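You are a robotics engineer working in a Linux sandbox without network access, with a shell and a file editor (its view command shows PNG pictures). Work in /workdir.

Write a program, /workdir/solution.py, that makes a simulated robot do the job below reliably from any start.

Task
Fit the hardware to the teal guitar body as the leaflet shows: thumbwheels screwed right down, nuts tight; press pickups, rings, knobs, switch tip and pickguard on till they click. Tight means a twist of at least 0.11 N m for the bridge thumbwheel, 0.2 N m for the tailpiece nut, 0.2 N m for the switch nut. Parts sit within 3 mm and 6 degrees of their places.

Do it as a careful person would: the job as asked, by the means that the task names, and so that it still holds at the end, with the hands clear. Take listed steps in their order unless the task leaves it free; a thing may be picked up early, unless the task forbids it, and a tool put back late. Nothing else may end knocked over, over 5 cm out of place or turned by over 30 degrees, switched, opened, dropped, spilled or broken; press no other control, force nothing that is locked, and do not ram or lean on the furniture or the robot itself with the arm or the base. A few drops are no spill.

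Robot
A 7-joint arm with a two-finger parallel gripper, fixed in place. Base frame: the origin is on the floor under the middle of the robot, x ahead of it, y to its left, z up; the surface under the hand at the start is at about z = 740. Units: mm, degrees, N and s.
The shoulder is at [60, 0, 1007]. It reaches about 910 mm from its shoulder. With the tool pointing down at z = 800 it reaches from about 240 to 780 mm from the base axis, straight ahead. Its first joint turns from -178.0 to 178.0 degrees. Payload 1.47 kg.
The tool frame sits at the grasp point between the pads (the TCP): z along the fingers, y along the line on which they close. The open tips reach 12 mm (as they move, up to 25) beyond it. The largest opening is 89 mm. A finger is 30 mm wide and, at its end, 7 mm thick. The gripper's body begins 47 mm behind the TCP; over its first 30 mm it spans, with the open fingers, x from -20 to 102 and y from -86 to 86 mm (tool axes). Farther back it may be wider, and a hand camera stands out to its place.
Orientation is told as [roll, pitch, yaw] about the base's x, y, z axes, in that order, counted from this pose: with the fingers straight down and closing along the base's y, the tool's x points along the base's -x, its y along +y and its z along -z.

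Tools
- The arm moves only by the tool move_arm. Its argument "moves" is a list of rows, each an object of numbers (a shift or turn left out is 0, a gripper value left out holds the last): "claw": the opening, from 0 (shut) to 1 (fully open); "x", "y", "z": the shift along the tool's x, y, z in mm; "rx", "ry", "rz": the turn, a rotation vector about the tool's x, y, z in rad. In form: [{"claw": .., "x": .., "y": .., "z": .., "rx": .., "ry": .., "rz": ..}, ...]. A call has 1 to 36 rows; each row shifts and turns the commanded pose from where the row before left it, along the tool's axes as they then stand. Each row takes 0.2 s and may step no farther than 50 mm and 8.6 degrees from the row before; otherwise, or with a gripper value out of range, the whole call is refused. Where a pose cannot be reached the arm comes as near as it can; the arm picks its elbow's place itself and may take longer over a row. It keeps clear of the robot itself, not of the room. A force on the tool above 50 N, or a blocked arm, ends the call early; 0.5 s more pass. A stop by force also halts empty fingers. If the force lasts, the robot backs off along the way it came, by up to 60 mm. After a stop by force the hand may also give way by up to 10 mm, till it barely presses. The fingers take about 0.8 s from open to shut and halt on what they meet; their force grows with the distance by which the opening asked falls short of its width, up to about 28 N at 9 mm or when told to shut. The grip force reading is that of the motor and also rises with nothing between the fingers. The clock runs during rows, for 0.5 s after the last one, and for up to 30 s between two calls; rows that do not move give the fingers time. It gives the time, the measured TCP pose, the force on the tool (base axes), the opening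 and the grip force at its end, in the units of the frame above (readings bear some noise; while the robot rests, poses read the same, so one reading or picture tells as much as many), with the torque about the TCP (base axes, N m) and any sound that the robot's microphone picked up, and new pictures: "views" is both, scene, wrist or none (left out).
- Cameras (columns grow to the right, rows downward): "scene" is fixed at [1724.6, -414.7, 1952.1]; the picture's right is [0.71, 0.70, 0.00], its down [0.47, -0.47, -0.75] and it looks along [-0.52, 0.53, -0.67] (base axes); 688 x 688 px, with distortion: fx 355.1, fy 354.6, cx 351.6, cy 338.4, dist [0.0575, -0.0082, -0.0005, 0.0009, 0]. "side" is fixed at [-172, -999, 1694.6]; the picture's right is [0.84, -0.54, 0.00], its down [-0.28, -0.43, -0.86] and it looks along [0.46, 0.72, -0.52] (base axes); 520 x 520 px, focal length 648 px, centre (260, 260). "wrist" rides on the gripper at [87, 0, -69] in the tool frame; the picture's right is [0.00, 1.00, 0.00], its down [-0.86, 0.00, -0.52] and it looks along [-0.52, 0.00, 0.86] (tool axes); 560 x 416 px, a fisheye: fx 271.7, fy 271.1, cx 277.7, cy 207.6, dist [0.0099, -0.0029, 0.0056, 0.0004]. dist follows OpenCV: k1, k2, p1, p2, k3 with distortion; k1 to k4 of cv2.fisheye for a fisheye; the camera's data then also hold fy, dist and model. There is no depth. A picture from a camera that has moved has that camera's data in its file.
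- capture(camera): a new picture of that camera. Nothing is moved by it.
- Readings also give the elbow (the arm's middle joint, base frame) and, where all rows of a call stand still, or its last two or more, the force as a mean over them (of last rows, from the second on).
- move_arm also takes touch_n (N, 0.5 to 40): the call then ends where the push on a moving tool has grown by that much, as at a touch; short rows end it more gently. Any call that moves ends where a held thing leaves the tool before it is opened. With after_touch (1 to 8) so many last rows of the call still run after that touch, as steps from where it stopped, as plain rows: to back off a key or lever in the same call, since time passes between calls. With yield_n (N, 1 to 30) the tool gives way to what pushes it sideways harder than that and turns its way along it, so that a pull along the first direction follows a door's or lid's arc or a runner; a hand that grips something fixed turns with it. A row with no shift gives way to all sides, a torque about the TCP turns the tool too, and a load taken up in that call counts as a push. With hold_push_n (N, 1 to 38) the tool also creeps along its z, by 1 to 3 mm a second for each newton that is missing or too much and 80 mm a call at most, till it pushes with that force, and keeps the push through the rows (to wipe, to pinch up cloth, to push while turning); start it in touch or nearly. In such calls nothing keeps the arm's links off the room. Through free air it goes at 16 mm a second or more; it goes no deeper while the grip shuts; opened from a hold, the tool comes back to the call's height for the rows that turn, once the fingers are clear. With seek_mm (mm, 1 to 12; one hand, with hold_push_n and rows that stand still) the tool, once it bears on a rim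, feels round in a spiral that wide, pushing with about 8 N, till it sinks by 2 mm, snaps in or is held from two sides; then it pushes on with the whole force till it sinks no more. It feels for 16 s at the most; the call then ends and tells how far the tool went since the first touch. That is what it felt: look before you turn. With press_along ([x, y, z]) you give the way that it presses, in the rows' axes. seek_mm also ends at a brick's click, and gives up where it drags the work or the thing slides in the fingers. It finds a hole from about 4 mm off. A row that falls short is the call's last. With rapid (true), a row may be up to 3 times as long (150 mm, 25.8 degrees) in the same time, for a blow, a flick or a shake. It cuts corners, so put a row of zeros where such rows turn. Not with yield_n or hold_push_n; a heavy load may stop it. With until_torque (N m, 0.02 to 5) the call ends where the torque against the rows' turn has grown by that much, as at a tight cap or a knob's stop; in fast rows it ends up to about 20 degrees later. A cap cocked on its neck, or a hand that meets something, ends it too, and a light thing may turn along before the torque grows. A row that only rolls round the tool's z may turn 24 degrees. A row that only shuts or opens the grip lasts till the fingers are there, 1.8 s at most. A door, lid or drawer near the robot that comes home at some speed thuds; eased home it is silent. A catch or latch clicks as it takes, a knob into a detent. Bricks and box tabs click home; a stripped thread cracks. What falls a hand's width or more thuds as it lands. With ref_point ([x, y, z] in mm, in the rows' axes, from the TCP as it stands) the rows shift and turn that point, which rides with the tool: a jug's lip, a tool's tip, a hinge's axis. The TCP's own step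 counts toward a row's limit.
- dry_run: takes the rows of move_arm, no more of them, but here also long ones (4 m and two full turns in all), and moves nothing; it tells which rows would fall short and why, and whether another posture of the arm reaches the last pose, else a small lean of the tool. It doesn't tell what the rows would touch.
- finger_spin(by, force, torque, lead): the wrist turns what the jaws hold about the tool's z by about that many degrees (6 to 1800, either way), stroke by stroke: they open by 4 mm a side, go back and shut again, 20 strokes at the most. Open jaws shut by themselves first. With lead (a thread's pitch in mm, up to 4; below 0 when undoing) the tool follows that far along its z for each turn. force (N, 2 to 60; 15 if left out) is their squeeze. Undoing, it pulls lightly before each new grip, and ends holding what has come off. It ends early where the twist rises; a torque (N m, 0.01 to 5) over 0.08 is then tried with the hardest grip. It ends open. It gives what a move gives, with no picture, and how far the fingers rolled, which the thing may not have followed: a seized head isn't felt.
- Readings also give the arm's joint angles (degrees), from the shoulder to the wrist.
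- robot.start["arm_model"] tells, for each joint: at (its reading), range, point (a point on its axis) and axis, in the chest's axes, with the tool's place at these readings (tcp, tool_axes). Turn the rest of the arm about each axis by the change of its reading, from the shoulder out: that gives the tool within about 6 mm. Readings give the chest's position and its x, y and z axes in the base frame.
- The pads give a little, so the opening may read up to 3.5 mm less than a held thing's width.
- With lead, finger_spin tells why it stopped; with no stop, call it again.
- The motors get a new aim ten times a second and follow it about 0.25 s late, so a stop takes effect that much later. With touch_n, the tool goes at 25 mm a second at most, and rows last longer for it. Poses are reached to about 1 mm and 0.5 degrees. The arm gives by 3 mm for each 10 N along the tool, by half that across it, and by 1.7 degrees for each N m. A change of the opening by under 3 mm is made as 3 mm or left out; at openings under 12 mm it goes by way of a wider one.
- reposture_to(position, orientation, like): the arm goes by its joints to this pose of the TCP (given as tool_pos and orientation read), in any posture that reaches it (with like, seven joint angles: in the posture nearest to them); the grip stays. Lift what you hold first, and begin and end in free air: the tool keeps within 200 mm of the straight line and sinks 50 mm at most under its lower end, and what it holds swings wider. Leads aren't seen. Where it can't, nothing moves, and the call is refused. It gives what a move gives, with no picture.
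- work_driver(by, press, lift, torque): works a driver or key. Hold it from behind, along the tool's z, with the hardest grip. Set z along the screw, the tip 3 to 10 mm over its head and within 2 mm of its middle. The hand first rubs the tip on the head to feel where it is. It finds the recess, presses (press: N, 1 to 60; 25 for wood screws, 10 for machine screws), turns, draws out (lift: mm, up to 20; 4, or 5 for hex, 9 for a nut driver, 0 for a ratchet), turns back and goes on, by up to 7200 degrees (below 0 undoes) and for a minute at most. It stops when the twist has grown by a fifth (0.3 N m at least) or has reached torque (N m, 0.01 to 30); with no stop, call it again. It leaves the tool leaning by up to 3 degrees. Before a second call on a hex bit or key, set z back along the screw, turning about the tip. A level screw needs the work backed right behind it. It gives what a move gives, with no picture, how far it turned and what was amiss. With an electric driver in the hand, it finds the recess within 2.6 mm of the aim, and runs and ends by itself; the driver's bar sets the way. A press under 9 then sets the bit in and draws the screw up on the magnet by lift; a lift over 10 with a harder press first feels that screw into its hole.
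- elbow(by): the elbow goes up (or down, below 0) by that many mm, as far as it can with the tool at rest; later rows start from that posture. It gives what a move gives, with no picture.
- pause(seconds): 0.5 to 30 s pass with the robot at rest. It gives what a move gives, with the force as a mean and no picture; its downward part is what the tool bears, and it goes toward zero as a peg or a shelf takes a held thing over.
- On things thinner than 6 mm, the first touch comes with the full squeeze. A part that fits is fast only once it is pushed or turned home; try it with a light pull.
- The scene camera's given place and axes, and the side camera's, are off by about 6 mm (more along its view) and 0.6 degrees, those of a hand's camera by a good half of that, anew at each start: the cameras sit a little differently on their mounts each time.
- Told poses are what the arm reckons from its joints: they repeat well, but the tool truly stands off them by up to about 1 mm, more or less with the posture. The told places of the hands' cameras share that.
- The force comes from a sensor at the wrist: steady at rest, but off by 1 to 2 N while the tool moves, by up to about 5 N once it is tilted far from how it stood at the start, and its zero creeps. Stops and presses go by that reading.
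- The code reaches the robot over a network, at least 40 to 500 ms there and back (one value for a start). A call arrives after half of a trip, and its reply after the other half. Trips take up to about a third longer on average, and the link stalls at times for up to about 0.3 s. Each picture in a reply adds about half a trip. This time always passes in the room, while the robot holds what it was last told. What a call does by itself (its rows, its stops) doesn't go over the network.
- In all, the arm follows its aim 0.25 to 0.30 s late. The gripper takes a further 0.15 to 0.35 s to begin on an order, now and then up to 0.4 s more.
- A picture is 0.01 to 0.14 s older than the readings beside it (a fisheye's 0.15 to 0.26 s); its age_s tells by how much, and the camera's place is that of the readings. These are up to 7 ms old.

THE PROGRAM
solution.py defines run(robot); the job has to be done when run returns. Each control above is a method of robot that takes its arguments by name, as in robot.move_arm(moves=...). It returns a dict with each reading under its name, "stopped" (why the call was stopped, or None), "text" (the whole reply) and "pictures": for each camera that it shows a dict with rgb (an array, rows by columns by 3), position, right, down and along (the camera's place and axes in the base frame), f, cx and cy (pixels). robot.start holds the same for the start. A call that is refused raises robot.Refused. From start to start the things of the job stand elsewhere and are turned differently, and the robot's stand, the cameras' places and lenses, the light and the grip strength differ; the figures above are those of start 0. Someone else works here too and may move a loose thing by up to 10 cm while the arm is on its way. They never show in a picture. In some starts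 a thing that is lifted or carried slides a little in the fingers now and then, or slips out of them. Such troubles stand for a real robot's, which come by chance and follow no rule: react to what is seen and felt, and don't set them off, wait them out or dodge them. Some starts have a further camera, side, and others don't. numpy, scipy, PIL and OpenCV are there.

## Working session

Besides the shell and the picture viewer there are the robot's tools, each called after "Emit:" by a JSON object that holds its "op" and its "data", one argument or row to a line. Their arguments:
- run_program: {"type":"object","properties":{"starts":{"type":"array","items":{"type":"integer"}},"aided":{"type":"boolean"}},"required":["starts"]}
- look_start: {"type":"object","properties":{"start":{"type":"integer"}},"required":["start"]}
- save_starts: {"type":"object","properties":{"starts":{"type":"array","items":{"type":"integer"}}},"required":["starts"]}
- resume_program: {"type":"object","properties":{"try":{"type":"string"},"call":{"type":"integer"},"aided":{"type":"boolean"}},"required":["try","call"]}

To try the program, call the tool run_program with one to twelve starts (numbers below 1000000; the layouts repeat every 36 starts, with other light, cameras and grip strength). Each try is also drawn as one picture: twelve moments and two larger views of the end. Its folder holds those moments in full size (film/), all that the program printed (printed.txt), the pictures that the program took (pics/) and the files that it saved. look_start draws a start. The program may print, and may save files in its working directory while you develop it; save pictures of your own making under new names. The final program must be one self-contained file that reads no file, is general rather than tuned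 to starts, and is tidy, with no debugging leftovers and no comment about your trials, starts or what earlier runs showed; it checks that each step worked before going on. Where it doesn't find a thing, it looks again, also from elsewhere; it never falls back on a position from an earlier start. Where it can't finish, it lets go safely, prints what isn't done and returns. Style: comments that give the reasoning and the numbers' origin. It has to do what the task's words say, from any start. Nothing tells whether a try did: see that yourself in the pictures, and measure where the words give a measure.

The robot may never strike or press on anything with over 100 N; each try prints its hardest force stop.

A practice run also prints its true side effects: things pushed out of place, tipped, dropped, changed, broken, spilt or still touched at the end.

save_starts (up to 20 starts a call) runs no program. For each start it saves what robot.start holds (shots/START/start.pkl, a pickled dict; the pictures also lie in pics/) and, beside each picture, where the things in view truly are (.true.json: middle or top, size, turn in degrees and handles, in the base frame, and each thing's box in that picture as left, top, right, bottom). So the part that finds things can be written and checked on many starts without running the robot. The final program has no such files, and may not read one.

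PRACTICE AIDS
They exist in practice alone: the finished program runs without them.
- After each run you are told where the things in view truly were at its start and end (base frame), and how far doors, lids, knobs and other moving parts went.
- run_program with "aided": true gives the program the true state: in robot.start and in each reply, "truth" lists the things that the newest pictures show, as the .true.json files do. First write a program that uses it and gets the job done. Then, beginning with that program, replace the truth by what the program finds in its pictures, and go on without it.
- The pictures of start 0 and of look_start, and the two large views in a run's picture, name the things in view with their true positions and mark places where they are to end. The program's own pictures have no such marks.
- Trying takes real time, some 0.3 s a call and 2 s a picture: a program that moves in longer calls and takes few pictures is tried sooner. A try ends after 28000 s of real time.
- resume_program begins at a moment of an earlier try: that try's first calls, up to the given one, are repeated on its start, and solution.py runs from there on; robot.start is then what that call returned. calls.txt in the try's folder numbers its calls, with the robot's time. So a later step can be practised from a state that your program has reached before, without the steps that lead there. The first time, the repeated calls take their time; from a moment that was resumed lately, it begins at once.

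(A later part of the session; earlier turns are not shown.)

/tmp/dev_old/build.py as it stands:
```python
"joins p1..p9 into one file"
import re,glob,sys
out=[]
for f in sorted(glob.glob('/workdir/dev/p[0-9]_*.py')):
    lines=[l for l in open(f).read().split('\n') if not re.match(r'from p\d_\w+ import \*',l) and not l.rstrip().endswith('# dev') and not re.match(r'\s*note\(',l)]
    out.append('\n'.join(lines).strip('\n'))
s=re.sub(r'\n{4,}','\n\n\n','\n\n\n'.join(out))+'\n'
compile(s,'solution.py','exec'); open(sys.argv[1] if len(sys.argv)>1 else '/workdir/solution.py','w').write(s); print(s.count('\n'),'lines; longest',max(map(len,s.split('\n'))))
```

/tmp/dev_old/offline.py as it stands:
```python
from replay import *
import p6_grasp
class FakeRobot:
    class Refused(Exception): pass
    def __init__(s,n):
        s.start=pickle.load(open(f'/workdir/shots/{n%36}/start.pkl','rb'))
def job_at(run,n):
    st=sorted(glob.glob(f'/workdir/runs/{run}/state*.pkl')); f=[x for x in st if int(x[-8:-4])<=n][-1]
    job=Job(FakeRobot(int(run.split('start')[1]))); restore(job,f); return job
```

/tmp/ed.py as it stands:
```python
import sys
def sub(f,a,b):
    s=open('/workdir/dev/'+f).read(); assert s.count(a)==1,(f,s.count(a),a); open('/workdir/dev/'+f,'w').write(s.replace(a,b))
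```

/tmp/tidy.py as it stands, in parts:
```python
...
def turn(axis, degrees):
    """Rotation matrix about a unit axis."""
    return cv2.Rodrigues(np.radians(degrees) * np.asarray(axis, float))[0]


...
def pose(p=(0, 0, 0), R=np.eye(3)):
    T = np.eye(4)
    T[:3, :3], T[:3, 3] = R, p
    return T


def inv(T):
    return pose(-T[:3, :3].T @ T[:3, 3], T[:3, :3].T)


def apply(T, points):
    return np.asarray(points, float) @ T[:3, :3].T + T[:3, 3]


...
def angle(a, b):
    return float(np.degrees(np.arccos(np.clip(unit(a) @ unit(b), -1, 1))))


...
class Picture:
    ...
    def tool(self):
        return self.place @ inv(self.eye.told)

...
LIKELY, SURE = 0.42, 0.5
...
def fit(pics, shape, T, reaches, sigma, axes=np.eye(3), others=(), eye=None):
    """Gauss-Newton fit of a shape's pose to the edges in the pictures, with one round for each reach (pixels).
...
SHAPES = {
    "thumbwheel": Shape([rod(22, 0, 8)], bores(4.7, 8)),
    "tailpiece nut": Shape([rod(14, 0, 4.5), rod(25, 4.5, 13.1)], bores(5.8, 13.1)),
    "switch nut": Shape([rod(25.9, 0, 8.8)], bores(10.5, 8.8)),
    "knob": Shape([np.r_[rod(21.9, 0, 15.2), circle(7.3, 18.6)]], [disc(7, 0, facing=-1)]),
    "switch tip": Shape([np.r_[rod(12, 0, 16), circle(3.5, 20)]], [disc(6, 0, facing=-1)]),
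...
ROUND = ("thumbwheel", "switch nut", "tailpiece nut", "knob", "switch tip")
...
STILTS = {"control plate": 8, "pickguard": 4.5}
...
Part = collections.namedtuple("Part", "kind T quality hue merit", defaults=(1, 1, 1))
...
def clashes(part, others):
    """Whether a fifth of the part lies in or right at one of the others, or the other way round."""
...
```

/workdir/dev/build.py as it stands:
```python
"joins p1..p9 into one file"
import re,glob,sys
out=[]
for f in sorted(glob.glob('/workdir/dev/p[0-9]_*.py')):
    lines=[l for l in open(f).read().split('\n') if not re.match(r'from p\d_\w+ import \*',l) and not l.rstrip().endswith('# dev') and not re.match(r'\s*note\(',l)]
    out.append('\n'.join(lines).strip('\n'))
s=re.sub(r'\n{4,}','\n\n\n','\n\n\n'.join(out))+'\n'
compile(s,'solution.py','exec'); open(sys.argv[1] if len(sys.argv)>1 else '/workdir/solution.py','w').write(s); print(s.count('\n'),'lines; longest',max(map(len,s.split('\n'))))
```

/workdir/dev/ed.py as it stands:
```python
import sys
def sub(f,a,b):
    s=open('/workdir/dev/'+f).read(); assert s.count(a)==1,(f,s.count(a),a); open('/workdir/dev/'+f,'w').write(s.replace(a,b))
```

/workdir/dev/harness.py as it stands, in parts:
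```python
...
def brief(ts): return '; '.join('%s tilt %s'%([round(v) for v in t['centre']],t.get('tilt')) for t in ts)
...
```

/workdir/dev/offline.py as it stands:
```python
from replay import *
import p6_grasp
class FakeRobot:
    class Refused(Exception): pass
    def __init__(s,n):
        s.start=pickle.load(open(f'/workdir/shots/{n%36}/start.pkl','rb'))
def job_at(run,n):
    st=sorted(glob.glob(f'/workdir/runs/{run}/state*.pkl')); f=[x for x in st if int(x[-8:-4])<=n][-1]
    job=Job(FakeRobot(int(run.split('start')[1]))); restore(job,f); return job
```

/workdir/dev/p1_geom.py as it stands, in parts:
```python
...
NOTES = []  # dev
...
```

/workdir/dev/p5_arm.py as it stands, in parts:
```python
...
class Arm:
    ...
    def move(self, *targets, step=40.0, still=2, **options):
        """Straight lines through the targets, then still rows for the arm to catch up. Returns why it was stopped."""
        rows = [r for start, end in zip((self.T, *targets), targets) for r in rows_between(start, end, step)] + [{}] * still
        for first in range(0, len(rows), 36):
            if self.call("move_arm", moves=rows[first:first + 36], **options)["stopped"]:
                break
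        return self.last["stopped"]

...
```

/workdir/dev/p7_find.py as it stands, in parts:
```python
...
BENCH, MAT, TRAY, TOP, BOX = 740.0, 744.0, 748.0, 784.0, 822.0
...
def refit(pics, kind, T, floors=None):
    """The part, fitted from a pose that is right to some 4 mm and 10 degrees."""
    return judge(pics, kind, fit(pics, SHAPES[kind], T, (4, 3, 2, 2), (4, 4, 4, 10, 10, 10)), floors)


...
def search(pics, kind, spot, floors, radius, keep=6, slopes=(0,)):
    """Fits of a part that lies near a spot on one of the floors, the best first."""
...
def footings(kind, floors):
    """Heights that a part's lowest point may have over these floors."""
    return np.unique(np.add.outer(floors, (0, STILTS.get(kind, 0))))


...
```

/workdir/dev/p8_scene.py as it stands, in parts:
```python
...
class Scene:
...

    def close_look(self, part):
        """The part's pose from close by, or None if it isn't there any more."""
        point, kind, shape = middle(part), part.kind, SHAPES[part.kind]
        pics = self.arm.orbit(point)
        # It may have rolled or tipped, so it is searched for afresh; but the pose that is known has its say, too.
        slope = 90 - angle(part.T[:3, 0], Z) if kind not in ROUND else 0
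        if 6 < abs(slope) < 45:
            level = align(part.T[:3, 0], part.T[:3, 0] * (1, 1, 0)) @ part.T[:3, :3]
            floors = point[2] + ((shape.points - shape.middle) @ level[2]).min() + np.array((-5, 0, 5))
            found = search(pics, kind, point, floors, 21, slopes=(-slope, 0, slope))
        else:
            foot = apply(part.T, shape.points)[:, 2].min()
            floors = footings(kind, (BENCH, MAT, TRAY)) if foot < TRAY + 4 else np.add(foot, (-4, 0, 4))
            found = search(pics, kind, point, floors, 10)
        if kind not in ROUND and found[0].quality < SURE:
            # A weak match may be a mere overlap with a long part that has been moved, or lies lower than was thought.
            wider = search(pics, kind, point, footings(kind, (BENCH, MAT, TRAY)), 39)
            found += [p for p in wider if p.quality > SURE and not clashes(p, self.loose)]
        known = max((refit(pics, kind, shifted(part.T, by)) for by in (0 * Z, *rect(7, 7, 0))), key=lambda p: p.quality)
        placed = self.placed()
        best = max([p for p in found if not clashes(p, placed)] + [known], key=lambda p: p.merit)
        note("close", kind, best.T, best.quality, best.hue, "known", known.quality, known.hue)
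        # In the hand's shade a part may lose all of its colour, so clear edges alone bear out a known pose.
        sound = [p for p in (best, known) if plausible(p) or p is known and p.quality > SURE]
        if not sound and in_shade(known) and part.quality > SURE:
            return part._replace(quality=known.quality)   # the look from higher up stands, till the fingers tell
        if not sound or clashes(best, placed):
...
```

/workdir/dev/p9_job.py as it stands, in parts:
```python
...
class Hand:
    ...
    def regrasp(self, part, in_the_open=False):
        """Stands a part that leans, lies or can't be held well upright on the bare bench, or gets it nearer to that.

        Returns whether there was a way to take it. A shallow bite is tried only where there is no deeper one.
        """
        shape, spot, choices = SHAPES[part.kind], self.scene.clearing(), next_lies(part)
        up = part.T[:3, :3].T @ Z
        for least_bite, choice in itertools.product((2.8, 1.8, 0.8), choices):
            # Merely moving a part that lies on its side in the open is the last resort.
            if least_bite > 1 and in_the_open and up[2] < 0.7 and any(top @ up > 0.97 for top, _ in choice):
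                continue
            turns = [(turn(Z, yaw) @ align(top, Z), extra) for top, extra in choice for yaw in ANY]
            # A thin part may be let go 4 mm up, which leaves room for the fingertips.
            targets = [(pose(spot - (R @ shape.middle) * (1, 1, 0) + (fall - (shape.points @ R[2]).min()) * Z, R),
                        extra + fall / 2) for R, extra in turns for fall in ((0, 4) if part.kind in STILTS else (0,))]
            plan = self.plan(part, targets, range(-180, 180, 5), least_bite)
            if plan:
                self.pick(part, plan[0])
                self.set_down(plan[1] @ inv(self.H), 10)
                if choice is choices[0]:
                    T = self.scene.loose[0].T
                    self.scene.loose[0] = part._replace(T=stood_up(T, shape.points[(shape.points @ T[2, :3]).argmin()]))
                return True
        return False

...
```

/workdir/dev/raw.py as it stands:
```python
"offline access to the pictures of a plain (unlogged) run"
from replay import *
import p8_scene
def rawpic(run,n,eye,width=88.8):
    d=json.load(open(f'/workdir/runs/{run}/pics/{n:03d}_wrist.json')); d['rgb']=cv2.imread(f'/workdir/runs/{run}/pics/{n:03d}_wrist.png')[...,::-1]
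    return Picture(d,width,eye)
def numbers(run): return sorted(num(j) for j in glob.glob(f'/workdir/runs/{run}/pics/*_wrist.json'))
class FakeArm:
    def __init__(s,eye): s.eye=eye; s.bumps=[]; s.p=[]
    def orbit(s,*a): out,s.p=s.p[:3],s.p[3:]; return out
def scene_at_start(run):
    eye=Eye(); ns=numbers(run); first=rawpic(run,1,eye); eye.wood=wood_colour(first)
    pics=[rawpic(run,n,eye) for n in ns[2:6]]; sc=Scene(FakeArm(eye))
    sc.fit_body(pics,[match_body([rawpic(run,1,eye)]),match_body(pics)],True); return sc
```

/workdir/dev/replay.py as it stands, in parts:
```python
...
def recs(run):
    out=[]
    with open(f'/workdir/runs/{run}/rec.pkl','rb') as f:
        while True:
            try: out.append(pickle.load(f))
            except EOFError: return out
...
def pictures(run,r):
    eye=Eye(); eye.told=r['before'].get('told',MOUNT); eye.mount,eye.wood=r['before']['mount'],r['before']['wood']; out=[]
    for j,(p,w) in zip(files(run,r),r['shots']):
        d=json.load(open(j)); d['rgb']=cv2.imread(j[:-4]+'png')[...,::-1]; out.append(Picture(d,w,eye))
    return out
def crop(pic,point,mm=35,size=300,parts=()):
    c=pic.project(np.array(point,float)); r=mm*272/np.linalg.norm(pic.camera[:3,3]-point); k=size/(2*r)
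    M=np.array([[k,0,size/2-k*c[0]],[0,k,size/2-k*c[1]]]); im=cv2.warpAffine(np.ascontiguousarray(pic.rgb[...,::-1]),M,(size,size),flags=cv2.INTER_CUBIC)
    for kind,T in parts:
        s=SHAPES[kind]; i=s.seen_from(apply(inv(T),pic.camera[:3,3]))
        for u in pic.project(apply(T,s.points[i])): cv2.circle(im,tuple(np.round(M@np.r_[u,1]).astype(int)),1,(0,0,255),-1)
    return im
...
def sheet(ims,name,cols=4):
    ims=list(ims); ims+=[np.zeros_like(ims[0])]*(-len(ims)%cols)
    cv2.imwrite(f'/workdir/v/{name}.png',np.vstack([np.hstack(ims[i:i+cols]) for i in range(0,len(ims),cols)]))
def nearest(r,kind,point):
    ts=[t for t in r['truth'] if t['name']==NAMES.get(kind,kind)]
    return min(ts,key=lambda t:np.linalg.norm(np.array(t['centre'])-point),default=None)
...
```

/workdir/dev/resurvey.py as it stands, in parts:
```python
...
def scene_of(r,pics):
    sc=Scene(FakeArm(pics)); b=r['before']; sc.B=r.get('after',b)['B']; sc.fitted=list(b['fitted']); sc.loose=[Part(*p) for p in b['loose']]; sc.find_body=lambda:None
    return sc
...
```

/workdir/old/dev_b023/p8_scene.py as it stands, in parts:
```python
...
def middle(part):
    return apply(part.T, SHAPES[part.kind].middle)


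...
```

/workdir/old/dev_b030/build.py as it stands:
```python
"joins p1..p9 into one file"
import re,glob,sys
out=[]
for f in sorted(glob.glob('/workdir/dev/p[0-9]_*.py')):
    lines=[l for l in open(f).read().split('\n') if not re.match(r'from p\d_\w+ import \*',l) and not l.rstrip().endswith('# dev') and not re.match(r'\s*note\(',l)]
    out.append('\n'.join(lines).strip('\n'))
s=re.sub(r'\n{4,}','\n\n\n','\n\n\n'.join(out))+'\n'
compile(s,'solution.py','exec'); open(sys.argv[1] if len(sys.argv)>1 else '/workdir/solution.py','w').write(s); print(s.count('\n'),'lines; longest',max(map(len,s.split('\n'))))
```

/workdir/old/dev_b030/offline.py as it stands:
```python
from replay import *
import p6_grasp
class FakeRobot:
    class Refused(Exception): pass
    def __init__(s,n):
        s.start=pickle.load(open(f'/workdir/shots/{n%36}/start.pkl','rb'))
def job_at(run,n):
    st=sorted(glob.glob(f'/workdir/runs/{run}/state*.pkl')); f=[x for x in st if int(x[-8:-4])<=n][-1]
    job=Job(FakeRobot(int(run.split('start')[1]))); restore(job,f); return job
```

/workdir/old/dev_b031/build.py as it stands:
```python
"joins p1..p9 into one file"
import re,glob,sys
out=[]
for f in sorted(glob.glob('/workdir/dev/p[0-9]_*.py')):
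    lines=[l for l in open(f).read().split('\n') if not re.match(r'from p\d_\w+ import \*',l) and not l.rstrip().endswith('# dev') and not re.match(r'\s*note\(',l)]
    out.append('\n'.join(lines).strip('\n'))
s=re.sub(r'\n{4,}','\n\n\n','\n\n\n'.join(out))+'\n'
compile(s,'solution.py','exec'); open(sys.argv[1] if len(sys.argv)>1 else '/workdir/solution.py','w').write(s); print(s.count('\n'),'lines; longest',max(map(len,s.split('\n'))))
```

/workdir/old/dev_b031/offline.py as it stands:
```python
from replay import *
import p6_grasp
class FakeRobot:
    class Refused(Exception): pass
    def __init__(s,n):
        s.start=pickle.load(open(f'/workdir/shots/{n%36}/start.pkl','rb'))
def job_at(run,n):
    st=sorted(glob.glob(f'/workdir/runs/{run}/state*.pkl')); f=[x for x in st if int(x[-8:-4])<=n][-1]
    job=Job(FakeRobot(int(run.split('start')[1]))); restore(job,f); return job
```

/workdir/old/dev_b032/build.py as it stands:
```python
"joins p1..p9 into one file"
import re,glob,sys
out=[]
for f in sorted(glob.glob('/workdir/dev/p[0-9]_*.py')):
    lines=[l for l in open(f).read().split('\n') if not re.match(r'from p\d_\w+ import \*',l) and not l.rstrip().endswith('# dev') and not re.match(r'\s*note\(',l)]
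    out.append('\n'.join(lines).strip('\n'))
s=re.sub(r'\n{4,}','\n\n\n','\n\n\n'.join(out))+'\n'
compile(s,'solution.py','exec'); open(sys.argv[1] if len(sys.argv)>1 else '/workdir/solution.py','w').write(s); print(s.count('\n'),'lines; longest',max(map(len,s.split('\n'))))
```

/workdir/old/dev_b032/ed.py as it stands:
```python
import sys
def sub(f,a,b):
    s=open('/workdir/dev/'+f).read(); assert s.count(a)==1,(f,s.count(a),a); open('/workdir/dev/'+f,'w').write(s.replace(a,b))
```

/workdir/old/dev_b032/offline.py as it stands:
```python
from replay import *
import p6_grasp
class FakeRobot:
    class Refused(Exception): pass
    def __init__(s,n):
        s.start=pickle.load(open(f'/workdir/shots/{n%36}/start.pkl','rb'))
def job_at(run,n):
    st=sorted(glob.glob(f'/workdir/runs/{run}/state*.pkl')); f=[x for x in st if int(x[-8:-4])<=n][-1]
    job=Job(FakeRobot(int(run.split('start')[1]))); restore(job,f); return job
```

View /workdir/v/a.png

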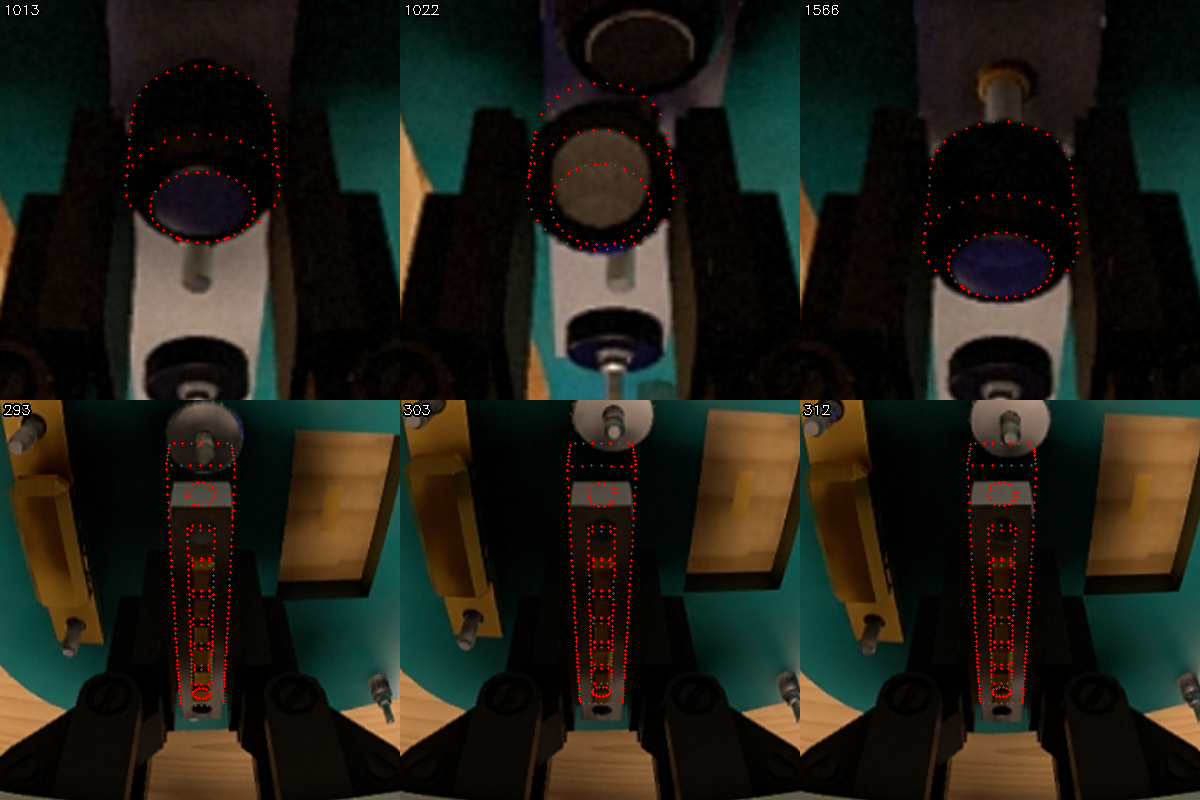

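```bash
cd /workdir/dev; cat > /tmp/b.py <<'E'
from raw import *
run='032_start2032'; sc=scene_at_start(run); eye=sc.arm.eye
ns=numbers(run); print([(n,fmt(rawpic(run,n,eye).tool[:3,3])) for n in ns if 235<n<370])
NOTES.append(lambda *a:print('   ',*map(fmt,a[:7])))
ims=[]
for first in (270,335):
    k=[i for i,n in enumerate(ns) if n>=first][0]; pics=[rawpic(run,n,eye,24) for n in ns[k:k+3]]; c=np.mean([p.tool[:3,3] for p in pics],0); print(ns[k:k+3],c)
    for y in (-10,0,10,20):
        f=refit(pics,'bridge',pose((400,y,740),turn(Z,90))); print('   ',y,fmt(f.T),'%.2f %.2f %.0f'%(f.quality,f.hue,f.merit))
    sc.arm.p=list(pics); r=sc.close_look(Part('bridge',pose((c[0],c[1],740),turn(Z,90))))
    ims+=[crop(p,(400,10,746),60,400,[('bridge',r.T)]) for p in pics]
for n in (293,303,358):
    p=rawpic(run,n,eye,14); H0=pose((0,0,25.4),np.diag([-1.,1,-1])); fs=[]
    for x in (-20,-10,0,10):
        f=fit([p],SHAPES['bridge'],p.tool@pose(x*X)@H0,(8,6,4,3,2,2),(4,.4,4,.3,8,.7),p.tool[:3,:3]); print(n,x,fmt(inv(p.tool)@f.T),'%.2f'%f.quality); fs.append(f)
    ims.append(crop(p,apply(p.tool,(0,0,20)),60,400,[('bridge',max(fs,key=lambda f:f.quality).T)]))
sheet(ims,'a',3)
E
python - < /tmp/b.py
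```

```text
[(239, '[688.2 363.6 851.1]'), (241, '[688.2 363.1 851.5]'), (243, '[687.9 363.4 851.1]'), (250, '[687.6 373.7 802.5]'), (270, '[400.3 -0.1 850.2]'), (272, '[400.4 -0.3 850.0]'), (274, '[400.0 -0.3 850.0]'), (281, '[399.7 10.3 791.9]'), (293, '[664.1 -1.5 842.2]'), (303, '[655.2 0.7 837.9]'), (312, '[656.6 0.3 838.1]'), (336, '[400.0 10.2 850.6]'), (338, '[400.1 10.7 850.4]'), (340, '[400.0 10.3 850.8]'), (346, '[400.3 20.1 791.1]'), (358, '[663.0 -2.6 842.6]')]
[270, 272, 274] [400.22  -0.23 850.07]
    -10 (400.6 -9.9 739.8 -2.3 0.3 90.0) 0.43 0.48 33
    0 (400.7 0.2 739.7 -2.4 0.2 90.0) 0.48 0.48 43
    10 (400.7 10.0 739.7 -2.4 0.1 90.0) 0.56 0.56 77
    20 (400.7 20.0 739.8 -2.2 0.2 90.0) 0.67 0.61 124
    close bridge (400.7 10.1 739.7 -2.5 0.1 90.0) 0.56 0.56 known 0.48
[336, 338, 340] [400.02  10.4  850.62]
    -10 (400.0 -9.8 739.8 -1.6 -0.8 90.1) 0.42 0.49 33
    0 (400.0 0.3 739.9 -1.6 -0.5 90.0) 0.48 0.49 45
    10 (400.0 10.1 740.0 -1.5 -0.5 90.0) 0.54 0.59 83
    20 (400.0 20.0 740.2 -1.3 -0.3 89.9) 0.64 0.61 116
    close bridge (400.0 20.0 740.3 -0.7 -0.4 89.9) 0.64 0.61 known 0.54
293 -20 (-19.9 0.3 25.4 180.0 -1.0 179.9) 0.54
293 -10 (-9.5 0.2 24.9 180.0 -1.2 179.9) 0.69
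293 0 (-1.7 0.2 26.3 180.0 0.7 179.7) 0.51
293 10 (9.4 0.2 25.4 180.0 0.8 180.0) 0.45
303 -20 (-21.6 0.2 26.2 180.0 0.8 179.8) 0.51
303 -10 (-10.0 0.3 25.2 180.0 -0.3 -180.0) 0.67
303 0 (-2.6 0.2 26.5 180.0 1.5 179.9) 0.47
303 10 (8.7 0.2 26.3 180.0 3.5 -180.0) 0.43
358 -20 (-18.7 0.2 25.5 180.0 -2.4 179.9) 0.53
358 -10 (-9.4 0.2 25.3 180.0 -0.3 179.9) 0.54
358 0 (0.8 0.2 25.4 180.0 -1.1 179.9) 0.65
358 10 (10.1 0.2 25.8 180.0 0.9 179.8) 0.52
```

View /workdir/v/a.png

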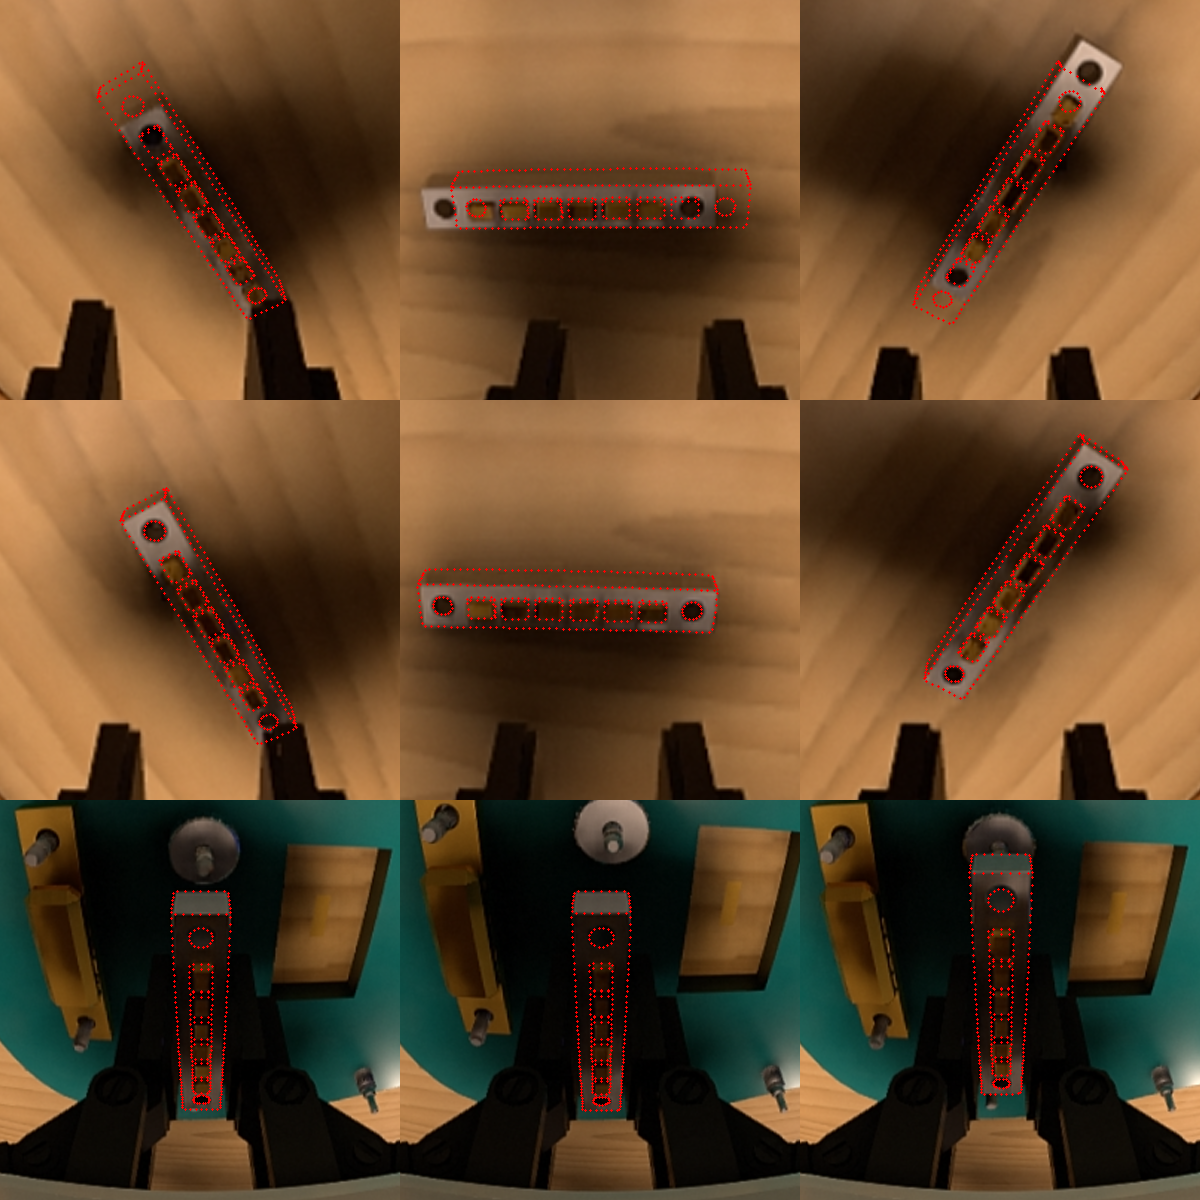

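```bash
cd /workdir/dev; cat > /tmp/a.py <<'E'
from ed import sub
sub('p8_scene.py','''        if kind not in ROUND and found[0].quality < SURE:
            # A weak match may be a mere overlap with a long part that has been moved, or lies lower than was thought.
            wider = search(pics, kind, point, footings(kind, (BENCH, MAT, TRAY)), 39)
            found += [p for p in wider if p.quality > SURE and not clashes(p, self.loose)]
''','''        if kind not in ROUND:
            found += self.rivals(pics, found[0])
''')
sub('p8_scene.py','''    def close_look(self, part):''','''    def rivals(self, pics, part):
        """Sure matches farther off, since that of a long part may be a mere overlap with where it has been moved to."""
        found = [part]
        if part.quality < SURE:
            found += search(pics, part.kind, middle(part), footings(part.kind, (BENCH, MAT, TRAY)), 39)
        # Its sides, and a row of saddles or poles, match nearly as well when it is off by whole steps of 10 mm.
        T = max(found, key=lambda p: p.merit).T
        found += [refit(pics, part.kind, T @ pose(step * X)) for step in (-30, -20, -10, 10, 20, 30)]
        return [p for p in found if p.quality > SURE and not clashes(p, self.loose)]

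    def close_look(self, part):''')
E
python - < /tmp/a.py
cat > /tmp/b.py <<'E'
from raw import *
run='032_start2032'; sc=scene_at_start(run); eye=sc.arm.eye
for ns,p in (((270,272,274),(400,0,740)),((239,241,243),(688,363,748))):
    sc.arm.p=[rawpic(run,n,eye,24) for n in ns]; r=sc.close_look(Part('bridge',pose(p,turn(Z,90 if p[0]==400 else 129)))); print(fmt(r.T),r.quality)
E
python - < /tmp/b.py
cat > /tmp/c.py <<'E'
from resurvey import *
part_no=int(sys.argv[1]); n=bad=0
for d in sorted(glob.glob('/workdir/runs/03[01]_*'))[part_no::2]:
    run=d.split('/')[-1]
    if run=='030_start1007': continue
    for r in recs(run):
        if r['what']!='close': continue
        part=Part(*r['part']); kind=part.kind
        if kind in ROUND and r['result'] is not None: continue
        pics=pictures(run,r); sc=scene_of(r,pics); out=sc.close_look(part); old=r['result'] and Part(*r['result']); n+=1
        if (out is None)!=(old is None) or out and (np.linalg.norm(middle(out)-middle(old))>1.5 or angle(out.T[:3,2],old.T[:3,2])>5):
            tr=nearest(r,kind,middle(out or part)); f=lambda p: p and '%s t%.0f q%.2f'%(middle(p).round().astype(int).tolist(),angle(p.T[:3,2],Z),p.quality)
            print(run,r['n'],kind,'old',f(old),'new',f(out),'truth',tr and brief([tr]),flush=True)
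print(n,'looks')
E
cp /tmp/c.py evclose.py; (timeout 560 python evclose.py 0 > /tmp/c0.txt 2>&1 &  timeout 560 python evclose.py 1 > /tmp/c1.txt 2>&1; wait); cat /tmp/c0.txt /tmp/c1.txt
```

```text
(400.7 20.0 739.8 -2.2 0.2 90.0) 0.671405942895358
(708.0 348.5 748.3 -0.5 -0.1 129.6) 0.7909787906270944
031_start1012 213 bridge old None new [672, 352, 754] t1 q0.74 truth [672, 352, 755] tilt 0
166 looks
031_start1011 172 tailpiece old [712, 338, 753] t178 q0.43 new [712, 358, 756] t0 q0.57 truth [712, 359, 756] tilt 0
031_start1011 204 tailpiece old [398, -31, 758] t5 q0.48 new [397, -31, 749] t175 q0.64 truth [398, -31, 748] tilt 180
031_start1044 171 tailpiece old None new [681, 358, 757] t0 q0.64 truth [680, 358, 756] tilt 0
132 looks
```

```bash
cd /workdir/dev; cat > /tmp/b.py <<'E'
from offline import *
job=job_at('031_start1019',200); sc=job.scene; h=job.hand; sc.loose=[]
class Done(Exception): pass
def pick(part,g): h.last=g; h.H=inv(g.G)
def set_down(T,play): h.goal=T@h.H; raise Done
h.pick,h.set_down=pick,set_down
for kind in SHAPES:
    if kind in STILTS: continue
    out=[]
    for tilt in (90,180):
      for yaw in (0,45,90,135,200,290):
        R=turn(Z,yaw)@turn(X,tilt); s=SHAPES[kind]; T=pose(np.array((400,0,740.))-(R@s.middle)*(1,1,0)-(s.points@R[2]).min()*Z,R); part=Part(kind,T); sc.loose=[part]
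        res=[]
        for flag in (False,True) if tilt==90 else (True,):
            try: h.regrasp(part,flag); res.append('none')
            except Done: res.append('t%.0f/b%.0f'%(angle(h.goal[:3,2],Z),h.last.bite))
        out.append(res[0] if len(set(res))==1 else '>'.join(res))
      out.append('|')
    print(kind,*out,flush=True)
E
timeout 570 python - < /tmp/b.py
```

```text
thumbwheel t12/b6 t12/b3 t12/b3 t12/b3 t12/b4 t12/b3 | t90/b2 t90/b2 t90/b2 t90/b2 t90/b2 t90/b2 |
tailpiece nut t0/b6 t12/b3 t12/b3 t12/b3 t0/b5 t12/b3 | t90/b4 t90/b3 t90/b4 t90/b3 t90/b3 t90/b3 |
switch nut t0/b4 t12/b3 t12/b4 t12/b4 t0/b4 t12/b4 | t90/b4 t90/b2 t90/b4 t90/b2 t90/b4 t90/b4 |
knob t0/b5 t12/b5 t12/b5 t12/b5 t0/b4 t12/b4 | t90/b6 t90/b7 t90/b6 t90/b7 t90/b7 t90/b7 |
switch tip t0/b3 t90/b6>t12/b2 t90/b6>t12/b2 t90/b6>t12/b2 t12/b3 t90/b6>t12/b2 | t90/b4 t90/b4 t90/b4 t90/b4 t90/b4 t90/b4 |
tailpiece t55/b4 t35/b11 t35/b11 t35/b11 t55/b11 t35/b10 | t90/b12 t70/b11 t70/b11 t70/b11 t90/b11 t70/b11 |
bridge t70/b10 t35/b9 t35/b9 t35/b9 t55/b9 t35/b9 | t90/b9 t70/b9 t70/b9 t70/b9 t90/b9 t70/b8 |
bridge pickup t0/b15 t12/b12 t0/b8 t12/b15 t0/b15 t0/b15 | t90/b15 t90/b15 t90/b9 t90/b15 t90/b15 t90/b14 |
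middle pickup t0/b10 t12/b8 t12/b12 t12/b8 t0/b10 t0/b10 | t90/b10 t90/b10 t90/b5 t90/b10 t90/b10 t90/b10 |
neck pickup t0/b15 t12/b12 t0/b8 t12/b15 t0/b15 t0/b15 | t90/b15 t90/b15 t90/b9 t90/b15 t90/b15 t90/b14 |
ring t0/b5 t12/b12 t12/b9 t12/b12 t0/b5 t0/b5 | t90/b3 t70/b5 t70/b5 t70/b5 t90/b4 t70/b4 |
```

```bash
cd /workdir/dev; cat > /tmp/a.py <<'E'
from ed import sub
sub('p9_job.py','''            # A thin part may be let go 4 mm up,''','''            if part.kind in ROUND and choice is not choices[0]:
                # The hand leans farthest to the left and right, so the part's axis had best lie that way for the next move.
                turns = [(R, extra + 3 * abs(R[0, 2])) for R, extra in turns]
            # A thin part may be let go 4 mm up,''')
E
python - < /tmp/a.py; sed -n '/    def regrasp/,/        return False/p' p9_job.py
cat > /tmp/b.py <<'E'
from offline import *
job=job_at('031_start1019',200); sc=job.scene; h=job.hand; sc.loose=[]
class Done(Exception): pass
def pick(part,g): h.last=g; h.H=inv(g.G)
def set_down(T,play): h.goal=T@h.H; raise Done
h.pick,h.set_down=pick,set_down
for kind in ROUND:
    out=[]
    for tilt,yaw,p in ((90,45,(400,0,740)),(90,90,(400,0,740)),(90,100,(600,330,748)),(180,0,(400,0,740)),(180,0,(600,330,748))):
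        R=turn(Z,yaw)@turn(X,tilt); s=SHAPES[kind]; T=pose(np.array(p,float)-(R@s.middle)*(1,1,0)-(s.points@R[2]).min()*Z,R); res=[]; flag=False
        for k in range(4):
            part=Part(kind,T); sc.loose=[part]
            try: h.regrasp(part,flag); res.append('none'); break
            except Done: T=h.goal; res.append('t%.0f/b%.1f'%(angle(T[:3,2],Z),h.last.bite)); flag=True
            if angle(T[:3,2],Z)<20: break
        out.append('>'.join(res))
    print(kind,*out,sep=' | ',flush=True)
E
timeout 570 python - < /tmp/b.py
```

```text
    def regrasp(self, part, in_the_open=False):
        """Stands a part that leans, lies or can't be held well upright on the bare bench, or gets it nearer to that.

        Returns whether there was a way to take it. A shallow bite is tried only where there is no deeper one.
        """
        shape, spot, choices = SHAPES[part.kind], self.scene.clearing(), next_lies(part)
        up = part.T[:3, :3].T @ Z
        for least_bite, choice in itertools.product((2.8, 1.8, 0.8), choices):
            # Merely moving a part that lies on its side in the open is the last resort.
            if least_bite > 1 and in_the_open and up[2] < 0.7 and any(top @ up > 0.97 for top, _ in choice):
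                continue
            turns = [(turn(Z, yaw) @ align(top, Z), extra) for top, extra in choice for yaw in ANY]
            if part.kind in ROUND and choice is not choices[0]:
                # The hand leans farthest to the left and right, so the part's axis had best lie that way for the next move.
                turns = [(R, extra + 3 * abs(R[0, 2])) for R, extra in turns]
            # A thin part may be let go 4 mm up, which leaves room for the fingertips.
            targets = [(pose(spot - (R @ shape.middle) * (1, 1, 0) + (fall - (shape.points @ R[2]).min()) * Z, R),
                        extra + fall / 2) for R, extra in turns for fall in ((0, 4) if part.kind in STILTS else (0,))]
            plan = self.plan(part, targets, range(-180, 180, 5), least_bite)
            if plan:
                self.pick(part, plan[0])
                self.set_down(plan[1] @ inv(self.H), 10)
                if choice is choices[0]:
                    T = self.scene.loose[0].T
                    self.scene.loose[0] = part._replace(T=stood_up(T, shape.points[(shape.points @ T[2, :3]).argmin()]))
                return True
        return False
thumbwheel | t12/b3.4 | t12/b3.4 | t90/b14.4>t12/b4.1 | t90/b1.8>t12/b3.2 | t90/b1.8>t12/b4.1
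switch nut | t12/b3.3 | t12/b3.5 | t90/b14.2>t0/b3.9 | t90/b3.9>t12/b4.5 | t90/b3.9>t0/b3.9
tailpiece nut | t12/b3.4 | t12/b3.5 | t90/b12.0>t0/b4.9 | t90/b3.8>t12/b6.0 | t90/b3.8>t0/b4.9
knob | t12/b4.6 | t12/b4.6 | t90/b12.0>t0/b4.0 | t90/b6.2>t12/b5.1 | t90/b6.2>t0/b4.0
switch tip | t90/b6.0>t12/b3.4 | t90/b6.0>t12/b3.4 | t90/b6.0>t0/b2.8 | t90/b3.7>t12/b3.4 | t90/b3.7>t0/b2.8
```

```bash
cd /workdir; cp -r dev old/dev_b033; python dev/build.py; diff runs/032_start2028/solution.py solution.py | grep -c '^[<>]'; python -c "
import importlib.util,sys
s=importlib.util.spec_from_file_location('s','solution.py'); m=importlib.util.module_from_spec(s); s.loader.exec_module(m); print('ok', m.run)"
```

```text
2039 lines; longest 128
72
ok <function run at 0x7fc696313060>
```

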